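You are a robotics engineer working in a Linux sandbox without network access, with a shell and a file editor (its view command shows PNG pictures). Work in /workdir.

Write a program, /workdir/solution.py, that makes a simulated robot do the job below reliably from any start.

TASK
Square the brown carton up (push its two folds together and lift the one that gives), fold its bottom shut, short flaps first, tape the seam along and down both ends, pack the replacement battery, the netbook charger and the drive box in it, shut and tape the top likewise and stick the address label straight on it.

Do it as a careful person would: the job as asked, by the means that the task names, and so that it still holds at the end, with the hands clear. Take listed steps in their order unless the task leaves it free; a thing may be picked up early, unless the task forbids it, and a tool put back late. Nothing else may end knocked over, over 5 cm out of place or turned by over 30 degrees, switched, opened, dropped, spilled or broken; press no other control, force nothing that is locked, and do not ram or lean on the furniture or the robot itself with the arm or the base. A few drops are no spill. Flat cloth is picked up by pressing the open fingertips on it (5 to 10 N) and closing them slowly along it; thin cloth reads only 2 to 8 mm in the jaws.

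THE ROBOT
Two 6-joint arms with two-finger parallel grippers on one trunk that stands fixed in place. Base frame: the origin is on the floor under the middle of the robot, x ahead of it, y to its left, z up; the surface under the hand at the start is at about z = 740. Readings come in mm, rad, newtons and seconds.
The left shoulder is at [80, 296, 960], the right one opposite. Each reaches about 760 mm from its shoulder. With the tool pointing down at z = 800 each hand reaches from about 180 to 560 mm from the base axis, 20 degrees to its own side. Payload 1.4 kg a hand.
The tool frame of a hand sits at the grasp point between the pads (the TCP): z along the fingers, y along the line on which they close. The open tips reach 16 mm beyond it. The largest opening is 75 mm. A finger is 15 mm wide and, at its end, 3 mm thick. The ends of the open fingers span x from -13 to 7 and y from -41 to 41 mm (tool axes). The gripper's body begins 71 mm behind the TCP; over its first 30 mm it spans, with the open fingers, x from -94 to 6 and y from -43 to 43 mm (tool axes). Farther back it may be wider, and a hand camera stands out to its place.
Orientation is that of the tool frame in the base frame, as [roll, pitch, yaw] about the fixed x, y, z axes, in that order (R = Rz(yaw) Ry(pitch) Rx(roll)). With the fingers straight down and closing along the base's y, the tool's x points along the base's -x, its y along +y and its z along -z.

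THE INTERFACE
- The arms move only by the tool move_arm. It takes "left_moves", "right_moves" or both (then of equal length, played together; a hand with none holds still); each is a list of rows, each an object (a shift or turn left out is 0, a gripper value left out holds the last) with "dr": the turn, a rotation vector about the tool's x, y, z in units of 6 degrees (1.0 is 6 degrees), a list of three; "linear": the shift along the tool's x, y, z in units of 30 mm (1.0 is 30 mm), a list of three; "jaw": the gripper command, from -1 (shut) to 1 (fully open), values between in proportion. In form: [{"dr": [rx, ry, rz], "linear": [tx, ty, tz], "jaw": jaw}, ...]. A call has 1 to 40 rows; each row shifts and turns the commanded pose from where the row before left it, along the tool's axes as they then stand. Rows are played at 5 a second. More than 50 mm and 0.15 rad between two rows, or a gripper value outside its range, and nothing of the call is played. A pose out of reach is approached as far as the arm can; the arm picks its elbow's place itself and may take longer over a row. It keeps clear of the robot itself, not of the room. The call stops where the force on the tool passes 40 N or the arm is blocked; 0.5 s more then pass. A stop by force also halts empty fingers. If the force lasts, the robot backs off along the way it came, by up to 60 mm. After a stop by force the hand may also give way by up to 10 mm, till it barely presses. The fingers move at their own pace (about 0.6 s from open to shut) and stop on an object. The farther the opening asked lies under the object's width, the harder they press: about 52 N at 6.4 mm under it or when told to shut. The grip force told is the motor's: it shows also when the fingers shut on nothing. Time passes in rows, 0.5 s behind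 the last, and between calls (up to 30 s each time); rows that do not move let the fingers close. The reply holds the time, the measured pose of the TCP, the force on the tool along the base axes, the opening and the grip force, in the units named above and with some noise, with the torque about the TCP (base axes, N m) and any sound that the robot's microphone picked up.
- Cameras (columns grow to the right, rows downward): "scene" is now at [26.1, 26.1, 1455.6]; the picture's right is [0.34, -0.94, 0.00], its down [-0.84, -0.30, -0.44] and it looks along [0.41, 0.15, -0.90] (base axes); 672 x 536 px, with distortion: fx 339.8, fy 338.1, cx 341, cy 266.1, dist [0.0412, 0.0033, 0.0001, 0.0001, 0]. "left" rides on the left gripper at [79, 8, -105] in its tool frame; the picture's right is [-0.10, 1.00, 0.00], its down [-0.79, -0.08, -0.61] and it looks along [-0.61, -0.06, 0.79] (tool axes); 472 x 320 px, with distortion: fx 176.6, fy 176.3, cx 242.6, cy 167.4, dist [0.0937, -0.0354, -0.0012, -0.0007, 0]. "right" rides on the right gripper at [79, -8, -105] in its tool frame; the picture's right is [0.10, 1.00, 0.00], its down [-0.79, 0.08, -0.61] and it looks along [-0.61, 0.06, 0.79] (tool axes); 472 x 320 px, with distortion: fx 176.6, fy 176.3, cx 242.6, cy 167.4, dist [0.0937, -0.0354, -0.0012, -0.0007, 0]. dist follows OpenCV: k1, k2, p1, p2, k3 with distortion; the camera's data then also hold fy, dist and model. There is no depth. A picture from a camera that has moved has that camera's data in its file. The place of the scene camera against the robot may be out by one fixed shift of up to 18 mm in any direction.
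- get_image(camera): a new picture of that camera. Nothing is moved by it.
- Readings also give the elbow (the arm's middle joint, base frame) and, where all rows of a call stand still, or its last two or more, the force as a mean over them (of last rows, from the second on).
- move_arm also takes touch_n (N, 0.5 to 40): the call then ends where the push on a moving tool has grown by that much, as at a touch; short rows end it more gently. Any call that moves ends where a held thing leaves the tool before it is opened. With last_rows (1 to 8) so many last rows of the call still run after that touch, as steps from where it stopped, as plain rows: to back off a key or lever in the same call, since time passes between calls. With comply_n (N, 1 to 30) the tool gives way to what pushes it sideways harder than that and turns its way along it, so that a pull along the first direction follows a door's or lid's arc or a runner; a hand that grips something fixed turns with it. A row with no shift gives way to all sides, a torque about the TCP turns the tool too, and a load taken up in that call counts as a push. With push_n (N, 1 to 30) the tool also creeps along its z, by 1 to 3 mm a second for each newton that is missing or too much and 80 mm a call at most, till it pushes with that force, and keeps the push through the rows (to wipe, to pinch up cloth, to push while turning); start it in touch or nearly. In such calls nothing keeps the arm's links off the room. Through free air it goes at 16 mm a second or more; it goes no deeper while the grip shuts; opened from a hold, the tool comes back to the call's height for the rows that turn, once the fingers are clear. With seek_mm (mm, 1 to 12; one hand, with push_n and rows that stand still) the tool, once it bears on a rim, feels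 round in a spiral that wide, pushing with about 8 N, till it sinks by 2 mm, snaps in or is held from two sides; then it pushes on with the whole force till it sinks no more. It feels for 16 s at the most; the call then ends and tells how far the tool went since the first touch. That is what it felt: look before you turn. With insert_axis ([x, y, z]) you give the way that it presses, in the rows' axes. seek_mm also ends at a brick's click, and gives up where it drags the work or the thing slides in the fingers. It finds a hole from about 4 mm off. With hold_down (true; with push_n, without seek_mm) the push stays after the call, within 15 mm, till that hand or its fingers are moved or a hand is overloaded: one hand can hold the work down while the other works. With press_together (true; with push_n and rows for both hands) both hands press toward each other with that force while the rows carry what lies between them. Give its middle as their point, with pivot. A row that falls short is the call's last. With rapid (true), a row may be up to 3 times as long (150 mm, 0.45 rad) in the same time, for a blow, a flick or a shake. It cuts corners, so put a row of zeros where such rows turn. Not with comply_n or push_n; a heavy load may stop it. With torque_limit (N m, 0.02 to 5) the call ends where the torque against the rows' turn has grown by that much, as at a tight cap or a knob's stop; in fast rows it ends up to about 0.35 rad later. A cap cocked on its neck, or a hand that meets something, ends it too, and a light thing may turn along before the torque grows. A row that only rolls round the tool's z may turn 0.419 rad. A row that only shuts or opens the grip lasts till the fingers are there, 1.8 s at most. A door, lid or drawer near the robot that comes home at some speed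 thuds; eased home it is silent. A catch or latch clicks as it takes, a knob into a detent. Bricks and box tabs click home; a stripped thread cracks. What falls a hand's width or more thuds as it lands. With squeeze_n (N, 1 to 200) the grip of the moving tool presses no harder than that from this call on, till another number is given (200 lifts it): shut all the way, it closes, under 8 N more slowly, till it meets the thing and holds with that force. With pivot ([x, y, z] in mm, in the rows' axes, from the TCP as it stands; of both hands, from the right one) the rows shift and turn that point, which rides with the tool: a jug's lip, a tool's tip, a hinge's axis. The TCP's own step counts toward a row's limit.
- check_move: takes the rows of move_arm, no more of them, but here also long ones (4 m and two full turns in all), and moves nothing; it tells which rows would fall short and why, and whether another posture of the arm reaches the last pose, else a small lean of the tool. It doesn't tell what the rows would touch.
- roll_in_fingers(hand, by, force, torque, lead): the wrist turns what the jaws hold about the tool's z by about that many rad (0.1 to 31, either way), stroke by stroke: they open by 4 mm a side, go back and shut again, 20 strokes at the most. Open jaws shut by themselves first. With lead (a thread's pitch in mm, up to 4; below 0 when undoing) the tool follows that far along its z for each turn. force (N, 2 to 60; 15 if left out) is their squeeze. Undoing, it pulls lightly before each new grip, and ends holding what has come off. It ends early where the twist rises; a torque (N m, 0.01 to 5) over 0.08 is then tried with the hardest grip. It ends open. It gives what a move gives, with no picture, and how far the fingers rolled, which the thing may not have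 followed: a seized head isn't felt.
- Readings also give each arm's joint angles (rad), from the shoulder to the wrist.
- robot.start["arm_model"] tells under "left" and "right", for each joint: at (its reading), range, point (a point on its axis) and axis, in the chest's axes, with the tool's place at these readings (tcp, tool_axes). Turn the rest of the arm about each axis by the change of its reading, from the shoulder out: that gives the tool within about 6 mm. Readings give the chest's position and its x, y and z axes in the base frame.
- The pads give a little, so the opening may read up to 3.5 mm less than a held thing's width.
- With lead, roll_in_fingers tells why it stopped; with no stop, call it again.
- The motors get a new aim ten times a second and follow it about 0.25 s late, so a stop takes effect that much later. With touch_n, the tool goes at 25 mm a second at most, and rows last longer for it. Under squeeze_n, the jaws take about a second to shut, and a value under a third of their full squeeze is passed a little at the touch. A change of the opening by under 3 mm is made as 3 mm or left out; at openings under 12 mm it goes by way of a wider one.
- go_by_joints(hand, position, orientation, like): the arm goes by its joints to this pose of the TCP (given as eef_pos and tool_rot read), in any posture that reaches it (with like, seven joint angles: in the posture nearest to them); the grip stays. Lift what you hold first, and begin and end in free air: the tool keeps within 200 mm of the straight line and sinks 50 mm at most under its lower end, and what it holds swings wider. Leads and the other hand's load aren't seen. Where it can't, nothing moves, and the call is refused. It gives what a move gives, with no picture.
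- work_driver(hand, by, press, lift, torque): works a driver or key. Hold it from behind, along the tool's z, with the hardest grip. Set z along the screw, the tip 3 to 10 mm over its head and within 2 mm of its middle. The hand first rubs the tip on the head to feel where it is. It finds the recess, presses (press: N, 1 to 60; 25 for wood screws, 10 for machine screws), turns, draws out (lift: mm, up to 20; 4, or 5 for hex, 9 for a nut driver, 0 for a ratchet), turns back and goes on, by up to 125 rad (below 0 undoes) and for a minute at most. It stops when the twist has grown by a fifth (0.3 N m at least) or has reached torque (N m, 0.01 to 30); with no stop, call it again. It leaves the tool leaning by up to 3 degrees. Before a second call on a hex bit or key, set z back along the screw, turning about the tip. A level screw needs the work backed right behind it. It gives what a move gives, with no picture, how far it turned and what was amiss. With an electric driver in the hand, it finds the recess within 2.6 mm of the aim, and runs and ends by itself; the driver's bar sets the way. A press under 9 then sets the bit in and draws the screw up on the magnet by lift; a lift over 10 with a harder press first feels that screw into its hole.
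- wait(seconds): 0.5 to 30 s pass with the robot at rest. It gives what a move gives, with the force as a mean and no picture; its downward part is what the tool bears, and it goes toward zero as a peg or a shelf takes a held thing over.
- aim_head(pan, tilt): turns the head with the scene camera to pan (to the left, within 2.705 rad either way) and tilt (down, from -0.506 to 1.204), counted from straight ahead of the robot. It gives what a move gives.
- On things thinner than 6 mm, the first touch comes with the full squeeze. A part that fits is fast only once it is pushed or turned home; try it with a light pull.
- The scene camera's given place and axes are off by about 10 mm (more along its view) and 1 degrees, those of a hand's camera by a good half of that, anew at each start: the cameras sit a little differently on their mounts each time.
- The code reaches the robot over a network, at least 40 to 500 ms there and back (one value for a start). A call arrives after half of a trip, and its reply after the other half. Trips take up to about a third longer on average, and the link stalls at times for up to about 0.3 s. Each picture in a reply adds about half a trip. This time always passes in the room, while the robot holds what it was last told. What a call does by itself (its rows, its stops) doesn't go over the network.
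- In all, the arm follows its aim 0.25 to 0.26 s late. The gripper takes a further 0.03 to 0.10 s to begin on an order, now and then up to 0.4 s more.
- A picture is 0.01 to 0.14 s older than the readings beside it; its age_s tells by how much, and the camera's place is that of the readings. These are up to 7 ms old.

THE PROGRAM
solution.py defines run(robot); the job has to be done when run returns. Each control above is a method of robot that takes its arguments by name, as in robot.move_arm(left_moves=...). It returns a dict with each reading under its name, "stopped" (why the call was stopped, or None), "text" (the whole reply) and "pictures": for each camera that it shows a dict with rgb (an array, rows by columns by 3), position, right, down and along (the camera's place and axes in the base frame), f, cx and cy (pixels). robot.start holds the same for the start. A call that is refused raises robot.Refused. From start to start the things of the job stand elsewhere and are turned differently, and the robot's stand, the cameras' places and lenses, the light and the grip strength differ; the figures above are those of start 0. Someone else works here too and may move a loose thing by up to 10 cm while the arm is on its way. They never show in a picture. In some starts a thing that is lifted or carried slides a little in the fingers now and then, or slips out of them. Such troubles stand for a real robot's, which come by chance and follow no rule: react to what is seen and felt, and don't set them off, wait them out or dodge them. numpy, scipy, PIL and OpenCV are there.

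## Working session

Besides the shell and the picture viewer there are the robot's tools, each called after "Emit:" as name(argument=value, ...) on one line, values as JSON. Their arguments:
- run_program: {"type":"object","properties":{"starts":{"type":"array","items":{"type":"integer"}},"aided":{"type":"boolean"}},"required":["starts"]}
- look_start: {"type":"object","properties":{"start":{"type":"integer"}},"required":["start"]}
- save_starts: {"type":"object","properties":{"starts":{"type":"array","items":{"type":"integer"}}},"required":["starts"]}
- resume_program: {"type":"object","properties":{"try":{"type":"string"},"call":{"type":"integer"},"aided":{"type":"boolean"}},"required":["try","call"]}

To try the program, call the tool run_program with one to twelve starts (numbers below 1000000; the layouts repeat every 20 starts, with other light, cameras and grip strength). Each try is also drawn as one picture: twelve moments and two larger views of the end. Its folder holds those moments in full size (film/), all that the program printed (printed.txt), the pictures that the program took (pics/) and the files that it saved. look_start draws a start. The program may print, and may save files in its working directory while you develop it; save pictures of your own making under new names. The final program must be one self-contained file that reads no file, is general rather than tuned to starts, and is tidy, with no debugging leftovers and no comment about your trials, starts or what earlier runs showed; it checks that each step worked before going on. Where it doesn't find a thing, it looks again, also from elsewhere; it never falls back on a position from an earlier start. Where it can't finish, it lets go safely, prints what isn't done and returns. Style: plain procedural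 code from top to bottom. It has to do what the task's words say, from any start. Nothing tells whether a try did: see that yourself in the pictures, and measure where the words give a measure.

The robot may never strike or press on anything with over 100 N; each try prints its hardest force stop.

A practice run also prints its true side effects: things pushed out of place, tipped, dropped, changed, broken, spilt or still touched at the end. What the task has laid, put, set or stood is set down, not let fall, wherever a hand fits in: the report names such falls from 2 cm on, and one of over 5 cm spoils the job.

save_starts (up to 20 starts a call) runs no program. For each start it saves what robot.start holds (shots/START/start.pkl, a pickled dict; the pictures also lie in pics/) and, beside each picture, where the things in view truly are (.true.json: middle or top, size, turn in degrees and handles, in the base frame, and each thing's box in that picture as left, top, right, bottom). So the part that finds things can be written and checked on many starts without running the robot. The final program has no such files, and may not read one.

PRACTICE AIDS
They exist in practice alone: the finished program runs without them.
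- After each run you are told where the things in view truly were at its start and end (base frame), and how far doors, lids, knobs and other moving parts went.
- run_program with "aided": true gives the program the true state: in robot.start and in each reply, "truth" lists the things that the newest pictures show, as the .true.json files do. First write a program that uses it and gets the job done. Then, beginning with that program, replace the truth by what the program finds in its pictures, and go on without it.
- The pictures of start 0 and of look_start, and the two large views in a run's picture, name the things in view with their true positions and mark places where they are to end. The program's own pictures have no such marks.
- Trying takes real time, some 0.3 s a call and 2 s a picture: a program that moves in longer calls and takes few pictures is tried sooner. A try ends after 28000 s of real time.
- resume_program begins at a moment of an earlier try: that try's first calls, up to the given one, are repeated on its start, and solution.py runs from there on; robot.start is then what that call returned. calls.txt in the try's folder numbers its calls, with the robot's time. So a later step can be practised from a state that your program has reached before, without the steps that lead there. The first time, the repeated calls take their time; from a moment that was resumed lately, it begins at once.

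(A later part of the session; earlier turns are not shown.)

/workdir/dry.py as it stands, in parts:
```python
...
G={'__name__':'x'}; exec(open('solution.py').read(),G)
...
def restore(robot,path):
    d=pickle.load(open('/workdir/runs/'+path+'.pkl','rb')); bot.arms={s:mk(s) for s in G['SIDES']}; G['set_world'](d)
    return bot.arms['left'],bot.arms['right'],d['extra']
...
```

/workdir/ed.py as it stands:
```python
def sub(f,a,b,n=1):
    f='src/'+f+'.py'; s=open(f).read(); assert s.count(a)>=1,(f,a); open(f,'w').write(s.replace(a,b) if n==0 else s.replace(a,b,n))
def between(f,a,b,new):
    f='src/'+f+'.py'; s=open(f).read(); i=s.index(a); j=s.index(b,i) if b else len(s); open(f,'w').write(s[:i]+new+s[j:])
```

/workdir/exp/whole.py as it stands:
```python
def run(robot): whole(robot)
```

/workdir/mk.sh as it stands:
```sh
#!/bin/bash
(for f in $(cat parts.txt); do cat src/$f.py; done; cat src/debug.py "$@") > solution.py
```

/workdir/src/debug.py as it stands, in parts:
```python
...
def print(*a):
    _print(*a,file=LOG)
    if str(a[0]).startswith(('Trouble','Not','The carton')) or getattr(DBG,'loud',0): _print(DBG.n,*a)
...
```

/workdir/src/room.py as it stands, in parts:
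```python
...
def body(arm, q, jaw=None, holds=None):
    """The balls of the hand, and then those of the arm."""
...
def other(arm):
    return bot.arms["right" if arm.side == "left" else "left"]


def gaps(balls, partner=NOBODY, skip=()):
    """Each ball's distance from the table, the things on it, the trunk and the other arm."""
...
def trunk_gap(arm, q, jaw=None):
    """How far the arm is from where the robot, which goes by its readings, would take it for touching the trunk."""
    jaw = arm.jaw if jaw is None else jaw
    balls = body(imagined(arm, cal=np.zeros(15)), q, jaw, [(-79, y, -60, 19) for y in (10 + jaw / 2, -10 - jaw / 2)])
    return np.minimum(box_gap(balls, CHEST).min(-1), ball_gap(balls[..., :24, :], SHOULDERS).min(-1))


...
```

```bash
cd /workdir && export OMP_NUM_THREADS=1 OPENBLAS_NUM_THREADS=1 && cat > t76.py <<'E'
import sys,pickle,glob,numpy as np,time,resource
exec(open('dry.py').read().split("DBG.dry=1")[0])
globals().update({k:v for k,v in G.items() if k not in('print','__name__')})
G['print']=print
for n in 'work_place squaring_place ready_place tipping_place packing_place packing_grips landing swept'.split():
    def wrap(f,n=n):
        def g(*a,**k):
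            t=time.time(); r=f(*a,**k); print('   ',n,'%.1f s'%(time.time()-t),'maxrss %d MB'%(resource.getrusage(0).ru_maxrss/1024)); return r
        return g
    G[n]=wrap(G[n])
restore(None,sys.argv[1]+'/ck_survey'); t=time.time(); G['plan_places'](); print(time.time()-t)
E
python t76.py 095_start58; free -m; nproc; cat /sys/fs/cgroup/memory.max 2>/dev/null; grep -h "^work" runs/095_*/log.txt | cut -c1-120
```

```text
work 12 [425.  80. 165.] [-51.   20.    8.5] 134.1359510706548 15.320559467620292
    work_place 21.7 s maxrss 588 MB
    squaring_place 1.1 s maxrss 588 MB
ready [ 486.  -530.1   18. ] [ 486.  -530.1   38. ] 27.9563479690255 [54.6 58.  47.6 37.2]
    ready_place 0.1 s maxrss 588 MB
tipping [405. 120. 175.] score 9 way 0 tools 28
    tipping_place 4.1 s maxrss 588 MB
    packing_place 27.5 s maxrss 588 MB
    packing_grips 0.2 s maxrss 588 MB
    landing 1.5 s maxrss 588 MB
    landing 0.7 s maxrss 588 MB
    swept 0.0 s maxrss 588 MB
    swept 0.0 s maxrss 588 MB
    swept 0.0 s maxrss 588 MB
    swept 0.0 s maxrss 588 MB
56.882675647735596
               total        used        free      shared  buff/cache   available
Mem:            3984         402        3472          13         352        3582
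Swap:              0           0           0
1
work 4 [410.  80. 175.] [-53.1  23.6  10.4] 57.34162429650259 12.233399080721568
work 2 [440. 100. 165.] [10.6 21.6 12.1] 33.4929182169643 16.15259350523948
work 4 [425.  80. 165.] [ 4.8 22.6  7.4] 134.1359510706548 16.872280001380474
work 9 [440.  60. 160.] [ 6.  28.3 11.6] 140.7795857707634 14.678267778211364
work 6 [440.  60. 160.] [ 5.1 28.5 11.9] 93.80402854512778 13.023491145367458
work 4 [440.  20. 155.] [ 1.8 28.8 15.6] 61.49970821615309 12.666540072144159
work 2 [410. -20. 160.] [-59.8  19.9  -2.9] 37.290780190114916 12.192662436468495
work 3 [440.  20. 155.] [ 3.6 29.2 13.8] 104.57931004349294 12.72072070558093
work 1 [440.  60. 160.] [12.6 27.8 11.2] 53.65445387727897 16.42312967402998
work 2 [410. 120. 175.] [ 0.8 25.2  8.1] 29.306689549777886 12.766467405222926
work 1 [440.  40. 155.] [10.7 21.2  7.1] 31.791385883846388 18.105568501694123
```

```bash
cd /workdir && export OMP_NUM_THREADS=1 OPENBLAS_NUM_THREADS=1 && dmesg 2>/dev/null | tail -3; cat /sys/fs/cgroup/memory.events 2>/dev/null; cat > tmp/e.py <<'E'
from ed import *
between('room','    balls = body(arm, q[margin >= 0], jaw)','def pressing_ease','''    partner = body(other(arm), other(arm).q) if partner is None else partner
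    near, clearance = 12 + len(arm.holds), []
    for batch in np.array_split(q[margin >= 0], 1 + np.sum(margin >= 0) // 400):
        balls = body(arm, batch, jaw)
        clearance.append(np.min([gaps(balls[:, :near], partner, touching + without).min(-1), gaps(balls[:, near:], partner, without).min(-1),
                                 trunk_gap(arm, batch, jaw) - 5], axis=0))
    ease[margin >= 0] = np.minimum(ease[margin >= 0], np.concatenate(clearance))
    return ease[()]


''')
E
PYTHONPATH=. python tmp/e.py; ./mk.sh exp/whole.py; python t76.py 095_start58; grep -n "def least_ease" -A8 src/square.py; grep -n "def room_for" -A10 src/square.py
```

```text
work 12 [425.  80. 165.] [-51.   20.    8.5] 134.1359510706548 15.320559467620292
    work_place 18.2 s maxrss 235 MB
    squaring_place 1.3 s maxrss 421 MB
ready [ 486.  -530.1   18. ] [ 486.  -530.1   38. ] 27.9563479690255 [54.6 58.  47.6 37.2]
    ready_place 0.1 s maxrss 421 MB
tipping [405. 120. 175.] score 9 way 0 tools 28
    tipping_place 4.3 s maxrss 421 MB
    packing_place 22.5 s maxrss 421 MB
    packing_grips 0.2 s maxrss 421 MB
    landing 1.6 s maxrss 421 MB
    landing 0.8 s maxrss 421 MB
    swept 0.0 s maxrss 421 MB
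    swept 0.0 s maxrss 421 MB
    swept 0.0 s maxrss 421 MB
    swept 0.0 s maxrss 421 MB
49.140347480773926
48:def least_ease(arm, states, poses, jaw, touching=("table",), without=()):
49-    """The least ease of poses in the carton's frame, for each of its states. The carton and the items don't count."""
50-    return ease_of(arm, placed(states[:, None], stacked(poses)), touching, NOBODY, jaw, ITEMS + ("carton",) + without).min(1)
51-
52-
53-def room_for(states, balls):
54-    """How clear balls in the carton's frame are of what can't be moved, and how many items they meet, for each state."""
55-    balls = placed_balls(states, balls)
56-    return (gaps(balls, skip=ITEMS + ("carton", "table")).min(1),
53:def room_for(states, balls):
54-    """How clear balls in the carton's frame are of what can't be moved, and how many items they meet, for each state."""
55-    balls = placed_balls(states, balls)
56-    return (gaps(balls, skip=ITEMS + ("carton", "table")).min(1),
57-            sum((thing_gap(balls, things[name]).min(1) < 19 for name in ITEMS if name in things), np.zeros(len(states))))
58-
59-
60-def squaring_space():
61-    sides = [part((-135, 0, 30), (25, 25, 30), CARD), part((272, 0, 30), (22, 25, 30), CARD), part((0, 160, 130), (113, 45, 15), CARD)]
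62-    return balls_of(MODELS["carton"][:2] + sides + sum((lying([161, 0, 0, 0, 0, skew]) for skew in (60, 30, 0, -45)), []), 40)
63-
```

```bash
cd /workdir && for s in 63 70 68; do echo "######## $s"; n=$(grep -n "slipped" runs/095_start$s/log.txt | head -1 | cut -d: -f1); sed -n "$((n-8)),$((n+42))p" runs/095_start$s/log.txt | grep -v "heard: rip" | cut -c1-190; done
```

```text
######## 63
   (125, -44) [ 1.  2. -2.] [-5.  0. -1.]
   (126, -42) [-2.  7. -5.] [-1. -0.  0.]
   (127, -40) [ 1.  6. -5.] [-1. -0.  0.]
   (135, -40) [ 0. -2.  1.] [0. 1. 1.]
   (160, -35) [-1. -1.  1.] [0. 1. 1.]
  [931] heard: snap
  [932] STOP stopped in row 26 (right hand): the held thing left the tool; the commanded pose is now the measured one
Trouble: the gun slipped out of the hand
   fit leaflet scene 0.68 [816.5 115.8 -90.4]
   fit carton scene 0.61 0.62 0.62 [440.   19.3 155.2  94.   84.5  85.1  83.7  89.7  -3.4]
   fit gun scene 0.22 [ 474.1 -455.4   24.2]
   fit gun scene 0.22 0.91 [ 482.8 -470.    14.6]
moved gun [ 475.8 -434.6   37.7] [ 482.8 -470.    14.6]
ready [ 468.8 -409.9    9.5] [ 453.8 -439.9   39.5] 19.969442391597898 [66.9 66.9 55.4 35.4]
   at r p [ 442.1 -503.2  772.6] err [-0.7 -1.5  3.6] [-0.2 -0.2 -0.2] felt [ 0.3  0.  -1.6] F [-7.  2.  3.] w 50.0
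take gun right 21.8
   in hand gun ('right',) [1.] [-1.4 -0.1  3.1  0.   0.3  0. ]
#964  gun true [454.0, -435.0, 769.0] 40.0 0 mine [ 457.8 -438.4   39. ]
   at r p [ 435.9 -481.5  767.8] err [-0.6  0.1 -1.2] [ 0.6  0.1 -0.4] felt [-0.2 -0.4  0.2] F [-2. -0.  2.] w 49.8
take gun right 21.8
    l p [345.2  64.2 855.4] err [-14.9   7.9   4.5] [ 1.7  3.3 -0.8] felt [  6.1  -3.  -21.7] F [-5.  4. 21.] w 29.2
29.999999999999993 [ 88.    0.  110.9]
#987 held c [436.  20. 787.] 156.0 n [  0   0 100] btf:90 ftf:90 ltf:90 lw:87 rtf:90
Trouble: the long flaps could not be held shut
   in hand gun ('right',) [0.7] [-6.5 -0.3  5.2  0.4  5.6 -0.6]
   fit gun right 0.64 [ 455.8 -446.2   40.2]
#1003  gun true [455.0, -438.0, 769.0] 41.0 0 mine [ 455.8 -446.2   40.2]
   fit leaflet scene 0.68 [816.5 115.8 -90.4]
   at r p [ 438.5 -485.2  768.4] err [-0.  -0.4 -0.6] [-0.2  0.1 -0.2] felt [-0.   0.1  0.3] F [-1.  0.  3.] w 49.8
take gun right 21.8
    l p [344.4  64.  855.2] err [-15.1   8.4   4.3] [ 1.7  3.1 -0.7] felt [  5.9  -2.9 -21.5] F [-5.  5. 20.] w 29.8
29.999999999999993 [ 88.   -0.  110.9]
#1027 held c [436.  20. 787.] 156.0 n [  0   0 100] btf:90 ftf:90 ltf:90 lw:87 rtf:90
Trouble: the long flaps could not be held shut
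   in hand gun ('right',) [0.7] [-3.3 -0.3  6.5 -0.5  3.4 -0.6]
   fit gun right 0.58 0.58 0.58 [ 459.1 -449.9   41.8]
#1043  gun true [459.0, -442.0, 769.0] 42.0 0 mine [ 459.1 -449.9   41.8]
Not done 13 tape the top
######## 70
== checkpoint 6 call 383
===== 6 lay the tape gun ready t 724.4
   fit leaflet scene 0.66 [810.8 212.7 -90.3]
ready [ 529.  -317.2  -10. ] [ 529.  -317.2   60. ] 21.977780296159775 [58.1 64.7 48.3 36.7]
   at r p [ 474.1 -322.7  768. ] err [-1.2  0.6 -1. ] [ 0.2  0.3 -0.4] felt [ 0.  -0.1  0.4] F [-7.  1.  3.] w 50.4
take gun right 21.8
   in hand gun ('right',) [1.] [ 0.5 -0.1 -0.6 -0.2 -0.1 -0.4]
  [403] STOP stopped in row 6 (right hand): the held thing left the tool; the commanded pose is now the measured one
Trouble: the gun slipped out of the hand
   fit leaflet scene 0.66 [810.8 212.7 -90.3]
ready [ 543.7 -313.4   59.9] [ 543.7 -313.4   79.9] 34.34539626700882 [34.6 32.4 33.4 30.2]
   fit gun right 0.29 0.80 [ 546.  -323.9   64.3]
   at r p [ 538.3 -379.3  768. ] err [-1.3 -0.7 -1. ] [ 0.2  0.4 -0.8] felt [ 0.2 -0.1  0.1] F [-0. -1.  2.] w 50.4
take gun right 21.8
   in hand gun ('right',) [1.] [-2.   0.  -0.5  0.1  0.8  0.4]
#432  gun true [557.0, -307.0, 769.0] 80.0 0 mine [ 542.9 -311.    79.7]
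#433 done c [414. 122. 856.] -5.0 n [   0    0 -100] bbf:51 fbf:52 lbf:87 lw:89 rbf:87
== checkpoint 7 call 433
===== 7 tape the bottom t 810.4
   fit leaflet scene 0.66 [810.8 212.7 -90.3]
   at r p [ 555.3 -354.2  771.6] err [ 0.4 -1.5  2.6] [-0.1 -0.2 -0.1] felt [ 0.2  0.4 -0.8] F [ 2. -2.  3.] w 49.8
take gun right 21.8
    l p [319.8 129.1 922.8] err [ 2.2 -1.7  5. ] [-0.2 -0.4 -0.6] felt [  2.9  -0.6 -18.7] F [-2. -0. 20.] w 30.2
29.999999999999993 [ 88.   -0.  177.9]
#459 held c [414. 122. 856.] -5.0 n [   0    0 -100] lw:89
   in hand gun ('right', 'left', 'scene') [0.8 0.  0.8] [-1.  -0.1 -3.8 -0.5 -0.8 -0.3]
      centre [ 564.1  106.8 1080.9] true [573.0, 115.0, 1081.0] z [-11.2 -99.4   1.9] roller [550.7 105.5 931.8] {'yaw': -7.0, 'tilt': 90, 'foot_top_z': [917.0, 1246.0], 'handles': [[532.0, 
    r p [ 539.3  102.6 1048.9] err [ 1.1 -1.8 -2.5] [-0.3  0.4 -0.2] felt [ 0.   0.1 -0.1] F [-0. -0. -5.] w 21.8
    r p [ 537.3  103.9 1050. ] err [-0.9 -0.4 -1.5] [-0.   0.1  0. ] felt [-0.  0. -0.] F [-1.  0. -5.] w 21.8
   (-134, -36) [-1. -2. -1.] [0. 1. 0.]
   (-126, -36) [ 3. -3. -1.] [1. 1. 0.]
   (-125, -36) [-1. -1.  2.] [6. 1. 0.]
   (-125, -26) [0. 1. 5.] [ 6. -0.  0.]
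   (-125, -13) [ 1. -0.  2.] [5. 0. 1.]
  [476] STOP stopped in row 8 (right hand): the arm was blocked; the commanded pose is now the measured one
   (-126, -11) [ 3.  3. -1.] [ 0. -0. -0.]
  [479] STOP stopped in row 15 (right hand): the arm was blocked; the commanded pose is now the measured one
   (-126, 18) [  7.  11. -16.] [ 0. -0. -0.]
  [482] STOP stopped in row 14 (right hand): the arm was blocked; the commanded pose is now the measured one
   (-102, 19) [-4.  3. -8.] [ 0. -0. -0.]
   (-97, 13) [-6.  1. -2.] [ 0.  1. -1.]
   (-95, 12) [-0. -1.  2.] [ 1.  1. -6.]
   (-85, 12) [-4. -1.  3.] [  1.   1. -12.]
  [492] STOP stopped in row 13 (right hand): the arm was blocked; the commanded pose is now the measured one
   (-55, 12) [-1.  6. -2.] [ 0. -0. -0.]
######## 68
#400 done c [426.  54. 856.] -20.0 n [   0    0 -100] bbf:51 fbf:52 lw:87
== checkpoint 6 call 400
===== 6 lay the tape gun ready t 813.9
   fit charger scene 0.70 [571.6 260.5  82. ]
ready [ 407.3 -388.9   19.8] [ 407.3 -388.9   49.8] 25.24548180319138 [63.5 38.  61.6 52.7]
   at r p [ 363.1 -424.   771.2] err [ 2.8 -1.2  2.2] [-0.1 -0.5 -0.1] felt [ 0.  -0.  -1.4] F [-2. -0.  3.] w 49.9
take gun right 21.8
  [413] STOP stopped in row 7 (right hand): the held thing left the tool; the commanded pose is now the measured one
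Trouble: the gun slipped out of the hand
   fit charger scene 0.70 [571.7 260.4  82. ]
ready [ 415.1 -386.    20.4] [ 415.1 -386.    50.4] 24.486076951923348 [66.  44.8 60.6 51.5]
   fit gun right 0.69 [ 394.4 -391.1   21.2]
   at r p [ 352.1 -427.   769. ] err [-0.3 -0.4  0. ] [ 0.2  0.1 -0.2] felt [ 0.1 -0.2 -0.3] F [-1. -2.  3.] w 50.2
take gun right 21.8
   in hand gun ('right',) [1.] [ 2.7  0.  -0.9  0.1  0.2 -0. ]
#440  gun true [408.0, -386.0, 769.0] 50.0 0 mine [ 414.8 -387.9   50.6]
#441 done c [426.  54. 856.] -20.0 n [   0    0 -100] bbf:51 fbf:52 lw:87
== checkpoint 7 call 441
===== 7 tape the bottom t 884.2
   fit charger scene 0.70 [571.5 260.5  82.1]
   at r p [ 403.3 -422.9  768.7] err [-0.9  0.6 -0.3] [ 0.1  0.  -0. ] felt [-0.1 -0.1  0.1] F [-1. -0.  4.] w 49.9
take gun right 21.8
   fit carton scene 0.61 0.58 0.59 [434.9  58.4 160.5 161.   92.5  87.5  51.5  48.1   3.7]
    l p [353.2  86.8 922.2] err [ 0.1 -0.9  4.4] [-0.4 -0.4 -0.3] felt [  2.6  -1.1 -18.4] F [-1.  0. 17.] w 31.7
29.999999999999993 [ 88.    0.  177.9]
#465 held c [426.  55. 856.] -20.0 n [   0    0 -100] lw:87
   in hand gun ('right', 'left', 'scene') [0.8 0.2 0.8] [ 0.  -0.2 -1.3 -0.2  0.1 -0. ]
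      centre [ 589.9    5.8 1078.4] true [578.0, 7.0, 1082.0] z [-32.9 -94.4  -0.4] roller [581.4   9.5 929. ] {'yaw': -15.0, 'tilt': 91, 'foot_top_z': [917.0, 1248.0], 'handles': [[537.0, 1
    r p [ 562.5   10.1 1046.6] err [ 0.  -2.1 -3.4] [-0.1  0.9 -0.2] felt [ 0.1  0.  -0.2] F [ 2.  1. -4.] w 21.8
    r p [ 563.5   10.6 1050. ] err [ 1.1 -1.5  0. ] [ 0.2 -0.1 -0.1] felt [-0.  -0.   0.1] F [ 1. -0. -5.] w 21.8
   (-134, -36) [-2. -1. -0.] [0. 0. 0.]
   (-126, -36) [-1. -1. -1.] [1. 1. 1.]
   (-125, -36) [-5. -1.  2.] [7. 0. 1.]
   (-125, -26) [-2.  2.  1.] [ 6. -1.  1.]
   (-125, -13) [ 0.  1. -1.] [ 5. -0.  1.]
   (-126, -11) [-2. -6.  9.] [0. 0. 0.]
   (-126, 18) [ 3.  4. -7.] [ 0. -0.  0.]
   (-102, 19) [-0. -2.  1.] [0. 0. 0.]
   (-97, 13) [-1. -0. -0.] [ 0.  0. -1.]
   (-95, 12) [-1. -1.  4.] [ 1. -0. -6.]
  [485] STOP stopped in row 9 (right hand): the arm was blocked; the commanded pose is now the measured one
   (-85, 12) [-3.  4.  0.] [-0.  0. -0.]
  [491] STOP stopped in row 14 (right hand): the arm was blocked; the commanded pose is now the measured one
   (-55, 12) [-8.  5. -0.] [-0.  0. -0.]
  [493] STOP stopped in row 19 (right hand): the arm was blocked; the commanded pose is now the measured one
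   (-20, 12) [-4.  3. -0.] [-0. -0. -0.]
```

```bash
cd /workdir && for d in runs/095_*; do echo "$d blocked: $(grep -c 'was blocked' $d/log.txt) $(grep 'was blocked' $d/log.txt | sed 's/.*\[\([0-9]*\)\].*(\(.\).*/\1\2/' | tr '\n' ' ') | $(grep -h '^rips' $d/log.txt | tr '\n' ' ')"; done; awk '$1>455 && $1<520' runs/095_start70/leads.txt | cut -c1-130; echo; awk '$1>465 && $1<520' runs/095_start68/leads.txt | cut -c1-130; sed -n '/^47[0-9] /p' runs/095_start70/calls.txt | cut -c1-200
```

```text
runs/095_start52 blocked: 9 510r 512r 514r 523r 614r 623r 1066r 1068r 1077r  | rips [ 2. 12.  1.] rips [ 4. 23.  2.] rips [ 2. 12.  2.] 
runs/095_start54 blocked: 10 434r 440r 442r 444r 452r 805r 893r 898r 900r 902r  | rips [2. 9. 3.] rips [ 2. 10.  3.] 
runs/095_start55 blocked: 10 435r 441r 443r 445r 454r 844h 869h 964r 966r 968r  | rips [2. 9. 3.] rips [2. 9. 3.] 
runs/095_start56 blocked: 8 484r 486r 488r 867h 963r 965r 967r 973r  | rips [ 2. 10.  2.] rips [ 2. 12.  3.] 
runs/095_start57 blocked: 6 518r 520r 522r 941r 943r 945r  | rips [ 2. 11.  3.] rips [ 2. 12.  3.] 
runs/095_start58 blocked: 0  | 
runs/095_start59 blocked: 7 188h 510r 512r 514r 976r 978r 980r  | rips [ 2. 11.  3.] rips [ 2. 10.  3.] 
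runs/095_start62 blocked: 2 450r 685f  | rips [ 2. 11.  3.] rips [2. 8. 3.] 
runs/095_start63 blocked: 8 461r 467r 469r 471r 898r 904r 906r 908r  | rips [2. 9. 2.] 
runs/095_start68 blocked: 5 485r 491r 493r 495r 500r  | rips [ 2. 10.  2.] 
runs/095_start70 blocked: 28 476r 479r 482r 492r 494r 496r 505r 511r 514r 517r 552r 580r 583r 594r 596r 598r 608r 617r 620r 683r 686r 689r 699r 701r 703r 709r 715r 724r  | 
runs/095_start73 blocked: 7 460r 465r 467r 469r 925r 927r 929r  | rips [ 2. 12.  2.] rips [2. 7. 3.] 
458 l dr 14.0 dp 71 [-45.  29. -46.] [-0.2  3.9  4.5  5.5 -1.8  0.3] F [-2. -0. 20.] 
476 r dr 13.1 dp 67 [ 3. -1. 67.] [-0.2 -2.3 -2.4 -7.1 -0.6 -1.6] F [ 1. -0. -1.] STOP
478 l dr 13.0 dp 65 [-42.  27. -43.] [-0.1  3.5  4.1  5.3 -1.6  0.6] F [-2.  1. 20.] 
479 r dr 13.3 dp 67 [ 1.  2. 67.] [ 0.1 -2.3 -2.1 -7.8 -0.3 -1.4] F [-1. -0. -2.] STOP
481 l dr 13.0 dp 66 [-41.  27. -43.] [-0.2  3.6  4.1  5.3 -1.6  0.5] F [-0.  1. 21.] 
482 r dr 10.9 dp 60 [-2. -0. 60.] [ 0.2 -2.6 -1.9 -5.2 -0.1 -1.6] F [ 1. -1. -1.] STOP
484 l dr 13.2 dp 66 [-42.  27. -43.] [-0.2  3.7  4.1  5.5 -1.6  0.5] F [-1.  0. 21.] 
487 r dr 22.3 dp 100 [-27. -11. -95.] [ 0.5  3.1  3.1 13.  -0.2  4.3] F [0. 0. 8.] 
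492 r dr 25.9 dp 114 [ -33.  -16. -108.] [ 0.5  3.2  3.7 14.6 -0.9  6.2] F [2. 1. 0.] STOP
494 r dr 27.0 dp 121 [ -35.  -19. -114.] [ 0.6  3.1  3.7 15.6 -1.5  7.2] F [-1.  1.  1.] STOP
496 r dr 27.1 dp 124 [ -33.  -24. -118.] [ 0.6  2.9  3.8 15.9 -1.9  8.5] F [-0.  2.  1.] STOP
504 l dr 14.8 dp 71 [-47.  18. -50.] [ 0.3  4.   3.2  7.3  5.  -1. ] F [ 1. -0. 12.] 
505 r dr 24.5 dp 116 [ -29.  -22. -110.] [ 0.7  2.5  3.5 14.5 -2.3  9.4] F [2. 0. 2.] STOP
507 l dr 15.2 dp 73 [-47.  19. -52.] [ 0.1  4.4  3.1  7.3  5.  -0.9] F [ 2. -1. 13.] 
508 r dr 17.0 dp 82 [-16. -13. -79.] [ 0.4  1.9  2.2 10.5 -1.5  7.3] F [2. 0. 6.] 
511 r dr 11.3 dp 60 [ 3. -0. 60.] [ 0.1 -1.6 -1.6 -7.7  0.8 -3.2] F [-1. -0. -1.] STOP
513 l dr 15.2 dp 73 [-47.  19. -53.] [ 0.1  4.4  3.2  7.2  5.1 -0.9] F [ 2. -0. 13.] 
514 r dr 12.4 dp 64 [ 3.  2. 64.] [-0.  -1.5 -1.5 -9.3  0.5 -3.6] F [ 0. -1. -1.] STOP
517 r dr 12.2 dp 64 [ 3.  3. 64.] [ 0.1 -1.5 -1.7 -8.9  0.6 -3.3] F [ 0. -1. -2.] STOP

485 r dr 18.8 dp 87 [-31.  -8. -81.] [ 0.6  2.7  2.5 11.7 -0.9  3. ] F [-0.  0.  1.] STOP
491 r dr 22.0 dp 100 [-38. -11. -92.] [ 0.6  2.9  2.8 13.4 -1.6  4.8] F [-1.  0. -0.] STOP
493 r dr 22.4 dp 106 [-39. -18. -97.] [ 0.7  2.5  3.3 13.8 -1.4  5.6] F [ 0. -0.  0.] STOP
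495 r dr 22.3 dp 106 [-35. -22. -98.] [ 0.5  2.5  3.  14.  -2.2  7.1] F [-0.  0. -0.] STOP
499 l dr 17.1 dp 85 [-41.  29. -69.] [ 0.2  4.3  3.4  8.2  8.7 -1.8] F [ 8. -2. 14.] 
500 r dr 19.0 dp 97 [-28. -20. -90.] [ 0.5  2.4  3.2 11.3 -2.5  7.8] F [-0. -1. -1.] STOP
502 l dr 16.6 dp 83 [-39.  28. -68.] [ 0.1  4.5  3.   7.9  8.5 -1.8] F [ 0. -1. 13.] 
503 r dr 12.8 dp 67 [-17. -11. -64.] [ 0.4  2.1  2.2  7.2 -1.8  7. ] F [ 0. -1.  7.] 
470 882.6 s move_arm
471 884.8 s move_arm
472 887.0 s move_arm
473 888.9 s move_arm
474 891.3 s move_arm
475 893.7 s move_arm
476 896.4 s move_arm
477 897.1 s go_by_joints
478 899.7 s move_arm
479 903.8 s move_arm
```

```bash
cd /workdir && cat > t77.py <<'E'
import glob,re,numpy as np
rows=[]
for d in sorted(glob.glob('runs/09[0-9]_*')):
    try: log=open(d+'/log.txt').read()
    except: continue
    blocked={int(m) for m in re.findall(r'\[(\d+)\] STOP[^\n]*was blocked',log)}
    for l in open(d+'/leads.txt'):
        v=[float(x) for x in re.findall(r'-?\d+\.?\d*',l)]
        if 'STOP' in l and int(v[0]) not in blocked: continue
        rows.append(('STOP' in l,l.split()[1],v[1],v[2],v[5],np.abs(v[6:12]).max(),np.linalg.norm(v[12:15]),v[14],d[5:],int(v[0]),v[6:12]))
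ok=[r for r in rows if not r[0]]
print('not stopped, by |F|')
for f in range(0,26):
    s=sorted([r for r in ok if f<=r[6]<f+1],key=lambda r:-r[3])
    if s: print(f,len(s),' | '.join('%s dp%d dr%d j%d dz%d'%(r[1],r[3],r[2],r[5],r[4]) for r in s[:5]))
st=[r for r in rows if r[0]]
print('stops, free air:',sorted(int(r[3]) for r in st if r[4]>0)); print('pressing:',sorted(int(r[3]) for r in st if r[4]<0))
print('no stop, free air:',sorted((int(r[3]),round(r[6])) for r in ok if r[4]>55 and r[1]=='r' and r[6]<12))
E
python t77.py
```

```text
not stopped, by |F|
4 5 r dp76 dr17 j11 dz-68 | r dp75 dr16 j11 dz-68 | r dp72 dr15 j11 dz-65 | r dp64 dr11 j5 dz64 | r dp64 dr11 j4 dz64
5 23 r dp87 dr19 j11 dz-81 | r dp86 dr18 j11 dz-80 | r dp86 dr18 j11 dz-79 | r dp82 dr17 j11 dz-76 | r dp80 dr17 j10 dz-73
6 60 r dp100 dr20 j12 dz-94 | r dp96 dr21 j13 dz-86 | r dp95 dr19 j12 dz-90 | r dp94 dr21 j13 dz-90 | r dp88 dr19 j11 dz-83
7 48 r dp104 dr21 j12 dz-100 | r dp97 dr20 j12 dz-89 | r dp92 dr17 j10 dz-66 | r dp89 dr18 j11 dz-84 | r dp88 dr18 j11 dz-83
8 52 r dp100 dr22 j13 dz-95 | r dp100 dr21 j12 dz-95 | r dp97 dr21 j13 dz-89 | r dp94 dr23 j13 dz-86 | r dp93 dr21 j13 dz-86
9 39 r dp100 dr22 j13 dz-93 | r dp94 dr21 j12 dz-85 | r dp92 dr18 j9 dz74 | r dp91 dr17 j10 dz-86 | r dp90 dr17 j10 dz-85
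10 26 r dp95 dr18 j11 dz73 | r dp88 dr17 j10 dz68 | r dp83 dr16 j8 dz64 | r dp82 dr15 j8 dz-42 | r dp81 dr15 j7 dz-60
11 10 r dp86 dr14 j5 dz-71 | l dp80 dr15 j8 dz-69 | l dp80 dr15 j8 dz-66 | r dp73 dr15 j8 dz-52 | r dp71 dr12 j5 dz-56
12 15 l dp92 dr18 j11 dz-61 | r dp89 dr14 j5 dz-73 | l dp86 dr17 j9 dz-70 | l dp82 dr16 j7 dz-67 | l dp81 dr15 j8 dz-69
13 30 r dp94 dr20 j10 dz-63 | l dp83 dr16 j8 dz-68 | l dp81 dr16 j8 dz-62 | r dp80 dr12 j4 dz-71 | l dp76 dr13 j7 dz50
14 21 r dp85 dr14 j6 dz-71 | r dp83 dr14 j6 dz-70 | r dp83 dr14 j6 dz-69 | r dp82 dr16 j10 dz43 | r dp81 dr13 j5 dz-68
15 30 l dp107 dr21 j17 dz-57 | r dp88 dr15 j5 dz-73 | l dp84 dr18 j11 dz52 | r dp84 dr13 j4 dz-71 | l dp84 dr18 j12 dz52
16 16 r dp113 dr24 j13 dz-73 | r dp90 dr15 j7 dz-73 | l dp85 dr17 j8 dz-69 | r dp84 dr14 j5 dz-71 | l dp82 dr14 j6 dz-58
17 13 r dp90 dr15 j5 dz-76 | l dp85 dr15 j6 dz-61 | r dp79 dr11 j5 dz-72 | r dp79 dr18 j16 dz25 | l dp77 dr15 j6 dz-56
18 13 r dp98 dr20 j8 dz-66 | l dp90 dr16 j7 dz-63 | l dp82 dr17 j14 dz3 | r dp79 dr13 j4 dz-67 | r dp78 dr14 j6 dz-62
19 6 l dp106 dr11 j8 dz-94 | r dp97 dr17 j7 dz-78 | l dp81 dr16 j7 dz-57 | l dp75 dr14 j5 dz-54 | l dp74 dr14 j6 dz-53
20 26 r dp114 dr25 j24 dz52 | r dp112 dr24 j23 dz51 | r dp111 dr24 j24 dz55 | r dp108 dr24 j24 dz54 | l dp107 dr22 j18 dz66
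21 25 l dp123 dr26 j15 dz86 | r dp111 dr24 j21 dz62 | r dp110 dr26 j23 dz45 | r dp109 dr24 j23 dz51 | r dp107 dr24 j24 dz50
22 42 r dp127 dr27 j19 dz77 | l dp121 dr25 j14 dz83 | r dp115 dr26 j21 dz73 | r dp113 dr24 j22 dz42 | r dp112 dr26 j20 dz71
23 20 r dp132 dr29 j18 dz76 | l dp129 dr26 j16 dz86 | r dp124 dr27 j19 dz75 | r dp115 dr25 j21 dz66 | r dp111 dr26 j22 dz44
24 12 r dp128 dr31 j26 dz49 | l dp119 dr25 j17 dz73 | l dp107 dr23 j16 dz58 | r dp106 dr24 j20 dz49 | l dp103 dr23 j16 dz59
25 13 r dp132 dr32 j27 dz54 | l dp117 dr25 j16 dz70 | l dp109 dr24 j16 dz61 | l dp109 dr24 j16 dz66 | l dp108 dr23 j15 dz62
stops, free air: [21, 27, 38, 47, 57, 60, 60, 60, 62, 64, 64, 65, 65, 67, 67, 67, 67, 67, 67, 68, 69, 70, 72, 74, 76, 80, 92, 95, 105, 111, 124, 125, 134, 140, 144, 149]
pressing: [9, 17, 35, 87, 89, 89, 89, 91, 91, 92, 95, 95, 95, 96, 97, 97, 97, 98, 99, 99, 100, 100, 100, 102, 102, 102, 102, 103, 103, 103, 103, 104, 104, 104, 104, 105, 105, 105, 106, 106, 106, 106, 106, 106, 107, 107, 107, 107, 108, 108, 108, 108, 108, 108, 109, 109, 109, 110, 110, 111, 111, 111, 111, 111, 112, 112, 113, 113, 114, 114, 114, 114, 114, 115, 115, 116, 116, 118, 118, 120, 121, 123, 124, 138, 139, 165]
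no stop, free air: [(61, 5), (62, 6), (62, 7), (63, 7), (64, 5), (64, 5), (66, 6), (66, 6), (70, 5), (73, 7), (73, 10), (76, 7), (78, 9), (78, 9), (80, 9), (81, 9), (81, 9), (82, 8), (83, 11), (86, 8), (88, 10), (89, 8), (90, 9), (92, 10), (95, 10)]
```

```bash
cd /workdir && n=$(grep -n "ran off" runs/095_start70/log.txt | head -1 | cut -d: -f1); sed -n "$((n-22)),$((n+3))p" runs/095_start70/log.txt | grep -v "heard: rip" | cut -c1-150; n=$(grep -n "did not stick" runs/095_start52/log.txt | head -1 | cut -d: -f1); sed -n "$((n-40)),$((n))p" runs/095_start52/log.txt | cut -c1-150;  echo; grep -A26 "===== 12" runs/095_start54/log.txt | cut -c1-170; grep -A44 "===== 12" runs/095_start55/log.txt | cut -c1-170
```

```text
  [492] STOP stopped in row 13 (right hand): the arm was blocked; the commanded pose is now the measured one
   (-55, 12) [-1.  6. -2.] [ 0. -0. -0.]
  [494] STOP stopped in row 19 (right hand): the arm was blocked; the commanded pose is now the measured one
   (-20, 12) [-2.  7. -2.] [ 0. -0.  0.]
  [496] STOP stopped in row 22 (right hand): the arm was blocked; the commanded pose is now the measured one
   (20, 12) [-3.  7. -2.] [0. 0. 0.]
    l p [493.6 173.1 922.6] err [ 2.  -2.   5.5] [-0.5 -1.  -0.1] felt [ -2.9   0.1 -13.2] F [ 1. -0. 12.] w 0.0
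34.999999999999986 [-80.4 -61.9 177.1]
  [505] STOP stopped in row 18 (right hand): the arm was blocked; the commanded pose is now the measured one
   (60, 12) [-7.  8. -1.] [1. 0. 0.]
   (85, 12) [-0. -1.  5.] [  2.   1. -10.]
   (98, 12) [ 2. -0.  3.] [ 2.  1. -6.]
   (100, 13) [0. 3. 0.] [ 1.  2. -0.]
  [511] STOP stopped in row 9 (right hand): the arm was blocked; the commanded pose is now the measured one
   (112, 17) [  6.   5. -11.] [0. 0. 0.]
  [514] STOP stopped in row 13 (right hand): the arm was blocked; the commanded pose is now the measured one
   (130, 12) [  8.  15. -21.] [0. 0. 0.]
Trouble: the tape gun ran off its way
  [517] STOP stopped in row 11 (right hand): the arm was blocked; the commanded pose is now the measured one
  [520] heard: snap
   in hand gun ('right',) [0.8] [ 0.3 -0.4  0.1 -0.4  2.8 -0.7]
   (-97, 13) [ 2.  1. -3.] [-0. -0. -1.]
  [504] heard: rip
   (-95, 12) [ 2. -1. -0.] [ 1. -0. -6.]
  [505] heard: rip
   (-85, 12) [-2. -0.  1.] [  1.  -0. -12.]
  [510] heard: rip
  [510] STOP stopped in row 13 (right hand): the arm was blocked; the commanded pose is now the measured one
   (-55, 12) [ 4.  4. -4.] [ 0. -0. -0.]
  [512] heard: rip, rip
  [512] STOP stopped in row 19 (right hand): the arm was blocked; the commanded pose is now the measured one
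   (-20, 12) [-3.  4. -4.] [ 0. -0. -0.]
  [514] heard: rip, rip
  [514] STOP stopped in row 21 (right hand): the arm was blocked; the commanded pose is now the measured one
   (20, 12) [-3.  4. -3.] [ 0. -0. -0.]
    l p [500.1 118.8 922.2] err [ 3.  -1.8  3.2] [-0.5 -0.7 -0. ] felt [ -2.9   0.3 -12.6] F [ 1. -0. 10.] w 0.0
20.00000000000001 [-83.2 -59.5 179. ]
  [523] heard: rip, rip
  [523] STOP stopped in row 17 (right hand): the arm was blocked; the commanded pose is now the measured one
   (60, 12) [-5.  7. -3.] [ 0. -0. -0.]
  [526] heard: rip, rip
   (85, 12) [-5. -3.  6.] [  1.   0. -10.]
  [527] heard: rip
   (98, 12) [ 2. -1.  3.] [ 1. -0. -7.]
   (100, 13) [ 2.  3. -1.] [-0. -0. -1.]
   (112, 17) [ 1.  4. -4.] [-0. -0. -0.]
   (130, 12) [-3. -3.  6.] [ 0.  0. -0.]
   (129, -14) [ 0. -2.  1.] [ 0.  0. -0.]
   (125, -17) [ 1. -2.  2.] [-1.  1.  0.]
  [533] heard: rip
   (125, -19) [-2.  2.  1.] [-6. -1. -1.]
   (125, -32) [-1.  3. -6.] [-4.  2.  0.]
   (125, -44) [-0.  1. -2.] [-5.  0. -1.]
   (126, -42) [-2.  1.  1.] [0. 1. 1.]
   (127, -40) [ 2.  1. -1.] [-1.  1.  1.]
   (135, -40) [ 3. -3. -0.] [0. 2. 1.]
   (160, -35) [-2. -1. -1.] [1. 3. 2.]
  [542] heard: snap
   in hand gun ('right',) [0.6] [ 0.6 -0.4  6.1 -0.2  4.5 -0.6]
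#554  gun true [341.0, -373.0, 769.0] 38.0 0 mine [ 331.9 -378.1   38.6]
rips [ 2. 12.  1.]
Trouble: the tape did not stick all the way

===== 12 fold the top's long flaps t 1516.0
   fit leaflet scene 0.62 [706.9 218.  -89.9]
drag [379.6  87.4 257.9] [440. 100. 345.] left 1.0 -1.0 0.0 0.0 132 12
#765 dragged c [440. 104. 787.] 164.0 n [  0   0 100] ltf:87 lw:87 rtf:82
    l p [458.3 176.4 885. ] err [-1.8  1.2  1. ] [0.1 0.4 0.1] felt [ 1.1 -0.5 -0.9] F [ 9. -3.  1.] w 2.8
tools 26 [-0. -5. -9.] [-0. -9.  5.] [ 0.  7. -7.] [ 9. -4. -4.]
#783 lg15 c [438.  96. 787.] 160.0 n [  0   0 100] ftf:27 ltf:88 lw:87 rtf:82
     [ 1.7  5.8 -1.5] [2. 8. 6.] [-1.8 -6.7 -0.1] [-2. -4.  2.]
#787 lg34 c [438.  96. 787.] 160.0 n [  0   0 100] ftf:39 ltf:88 lw:87 rtf:82
     [ 1.7  4.  -3.8] [3. 5. 7.] [-1.  -3.7  0. ] [-2. -3.  1.]
#790 lg55 c [438.  96. 787.] 160.0 n [  0   0 100] ftf:56 ltf:88 lw:87 rtf:85
     [ 0.8  2.5 -5.4] [3. 5. 7.] [-0.6 -2.6 -0. ] [-2. -3.  1.]
#798 off c [438.  96. 787.] 160.0 n [  0   0 100] btf:-2 ftf:51 ltf:88 lw:87 rtf:84
  [805] STOP stopped in row 4 (right hand): the arm was blocked; the commanded pose is now the measured one
#807 off c [438.  96. 787.] 160.0 n [  0   0 100] ftf:50 ltf:88 lw:87 rtf:84
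Trouble: a long flap did not go down
   fit leaflet scene 0.68 [715.2 218.7 -89. ]
tools 26 [ 4. -6. -7.] [-9. -5. -0.] [ 0.  7. -7.] [ 9. -4. -4.]
#825 lg15 c [440.  96. 787.] 160.0 n [  0   0 100] btf:23 ftf:50 ltf:88 lw:88 rtf:86
     [-3.4 -5.5 -2.6] [-4. -6.  6.] [ 2.7  7.6 -0.6] [-3. -2. -4.]
#829 lg34 c [439.  96. 787.] 160.0 n [  0   0 100] btf:39 ftf:50 ltf:88 lw:88 rtf:87
     [-1.1 -2.1 -3.7] [-5. -6.  5.] [ 1.5  3.5 -0.5] [-2. -1. -2.]
#832 lg55 c [439.  96. 787.] 160.0 n [  0   0 100] btf:57 ftf:50 ltf:88 lw:88 rtf:88
     [-0.2 -0.6 -4.8] [-6. -6.  3.] [ 1.   2.2 -0.4] [-1. -1. -1.]
#840 off c [439.  98. 787.] 161.0 n [  0   0 100] btf:50 ftf:50 ltf:88 lw:88 rtf:88
#842 done c [439.  98. 787.] 161.0 n [  0   0 100] btf:50 ftf:50 ltf:88 lw:88 rtf:88
== checkpoint 13 call 842
===== 12 fold the top's long flaps t 1844.4
drag [400.  103.4 262.4] [425.  80. 345.] left -1.0 -1.0 -10.0 0.0 122 11
#801 dragged c [423.  74. 788.] 165.0 n [  0   0 100] btf:-4 ltf:88 lw:87 rtf:83
    l p [406.4   9.9 884.1] err [-0.3 -1.9  0.1] [-0.5  0.1 -0.1] felt [-0.  -0.  -0.1] F [ 7. -8. -0.] w 2.8
tools 26 [ 4. -6. -7.] [-6. -7.  4.] [ 0.  7. -7.] [ 9. -4. -4.]
#818 lg15 c [422.  78. 787.] 162.0 n [  0   0 100] ftf:19 ltf:88 lw:87 rtf:83
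     [ 1.8  6.4 -1.7] [2. 1. 2.] [-1.9 -6.8 -0.3] [-0.  1. -2.]
#822 lg34 c [422.  76. 787.] 162.0 n [  0   0 100] ftf:37 ltf:88 lw:87 rtf:83
     [ 0.1  3.3 -2.9] [3. 5. 5.] [-1.3 -4.5 -0.2] [-0.  0. -1.]
#825 lg55 c [422.  76. 787.] 162.0 n [  0   0 100] ftf:54 ltf:88 lw:87 rtf:85
     [ 0.6  2.3 -5.6] [3. 5. 6.] [-1.  -3.3 -0.2] [ 1. -0. -0.]
#833 off c [422.  76. 787.] 162.0 n [  0   0 100] ftf:51 ltf:88 lw:87 rtf:84
#843 lg15 c [422.  77. 787.] 162.0 n [  0   0 100] btf:14 ftf:51 ltf:88 lw:87 rtf:85
     [-2.5 -7.9 -2.4] [1. 1. 1.] [ 2.3  8.4 -0.7] [ 1. -5. -3.]
  [844] STOP stopped in row 4 (right hand): the arm was blocked (hand on something outside); the commanded pose is now the measured one
#846 off c [422.  77. 787.] 162.0 n [  0   0 100] btf:9 ftf:51 ltf:88 lw:88 rtf:85
Trouble: a long flap did not go down
tools 26 [ 4. -6. -7.] [-6. -7.  4.] [ 0.  7. -7.] [ 9. -4. -4.]
#868 lg15 c [422.  77. 787.] 162.0 n [  0   0 100] btf:19 ftf:51 ltf:88 lw:88 rtf:85
     [-1.8 -4.8 -1.4] [ 0. -1.  1.] [ 1.7  5.1 -0.1] [-2. -2. -3.]
  [869] STOP stopped in row 4 (right hand): the arm was blocked (hand on something outside); the commanded pose is now the measured one
#871 off c [422.  78. 787.] 162.0 n [  0   0 100] btf:9 ftf:51 ltf:88 lw:88 rtf:85
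Trouble: a long flap did not go down
tools 26 [ 4. -6. -7.] [-1. -8.  6.] [ 0.  7. -7.] [ 9. -4. -4.]
#889 lg15 c [422.  77. 788.] 162.0 n [  0   0 100] btf:17 ftf:51 ltf:88 lw:88 rtf:85
     [-0.9 -3.4 -1. ] [ 1. -0.  1.] [ 1.4  3.8 -0.3] [-2. -1. -2.]
#893 lg34 c [422.  78. 787.] 162.0 n [  0   0 100] btf:35 ftf:51 ltf:88 lw:88 rtf:87
     [-1.4 -4.5 -3.3] [ 0. -1.  1.] [ 1.6  5.  -0.9] [-1. -1. -1.]
#896 lg55 c [422.  78. 787.] 162.0 n [  0   0 100] btf:52 ftf:51 ltf:88 lw:88 rtf:88
     [-0.7 -3.7 -5.3] [-0. -1.  2.] [ 0.9  3.1 -0.1] [-1. -1. -2.]
#904 off c [422.  78. 787.] 162.0 n [  0   0 100] btf:52 ftf:51 ltf:88 lw:88 rtf:88
#906 done c [422.  78. 787.] 162.0 n [  0   0 100] btf:52 ftf:51 ltf:88 lw:88 rtf:88
== checkpoint 13 call 906
===== 13 tape the top t 2109.7
   at r p [ 436.5 -380.1  770.3] err [1.2 0.6 1.3] [-0.1 -0.2  0.2] felt [ 0.1  0.1 -0.4] F [-1. -1.  3.] w 50.0
take gun right 21.8
    l p [340.  103.8 854. ] err [ 3.  -2.9  3.2] [-0.7 -0.5  0.5] felt [  1.8  -0.5 -14. ] F [-2.  0. 14.] w 29.8
29.999999999999993 [ 88.    0.  110.9]
#932 held c [422.  78. 787.] 162.0 n [  0   0 100] btf:90 ftf:90 ltf:90 lw:88 rtf:90
   in hand gun ('right', 'left', 'scene') [0.9 0.  0.9] [-1.3 -0.1 -1.2 -0.4  0.1  0.1]
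      centre [ 576.5   31.6 1013.2] true [576.0, 31.0, 1016.0] z [-31.1 -95.   -1.4] roller [567.1  36.8 863.8] {'yaw': -13.0, 'tilt': 91, 'foot_top_z': [850.0, 1181.0], 
    r p [547.5  35.4 977.5] err [-0.6 -2.2 -6.8] [-0.5  1.1  0.2] felt [-0. -0.  0.] F [ 3.  2. -5.] w 21.8
    r p [546.8  37.2 982.6] err [-1.3 -0.3 -1.7] [-0.4  0.5  0.1] felt [-0. -0.  0.] F [ 1.  1. -4.] w 21.8
   (-134, -36) [ 1.  0. -4.] [0. 1. 1.]
   (-126, -36) [-0. -0. -2.] [1. 1. 1.]
```

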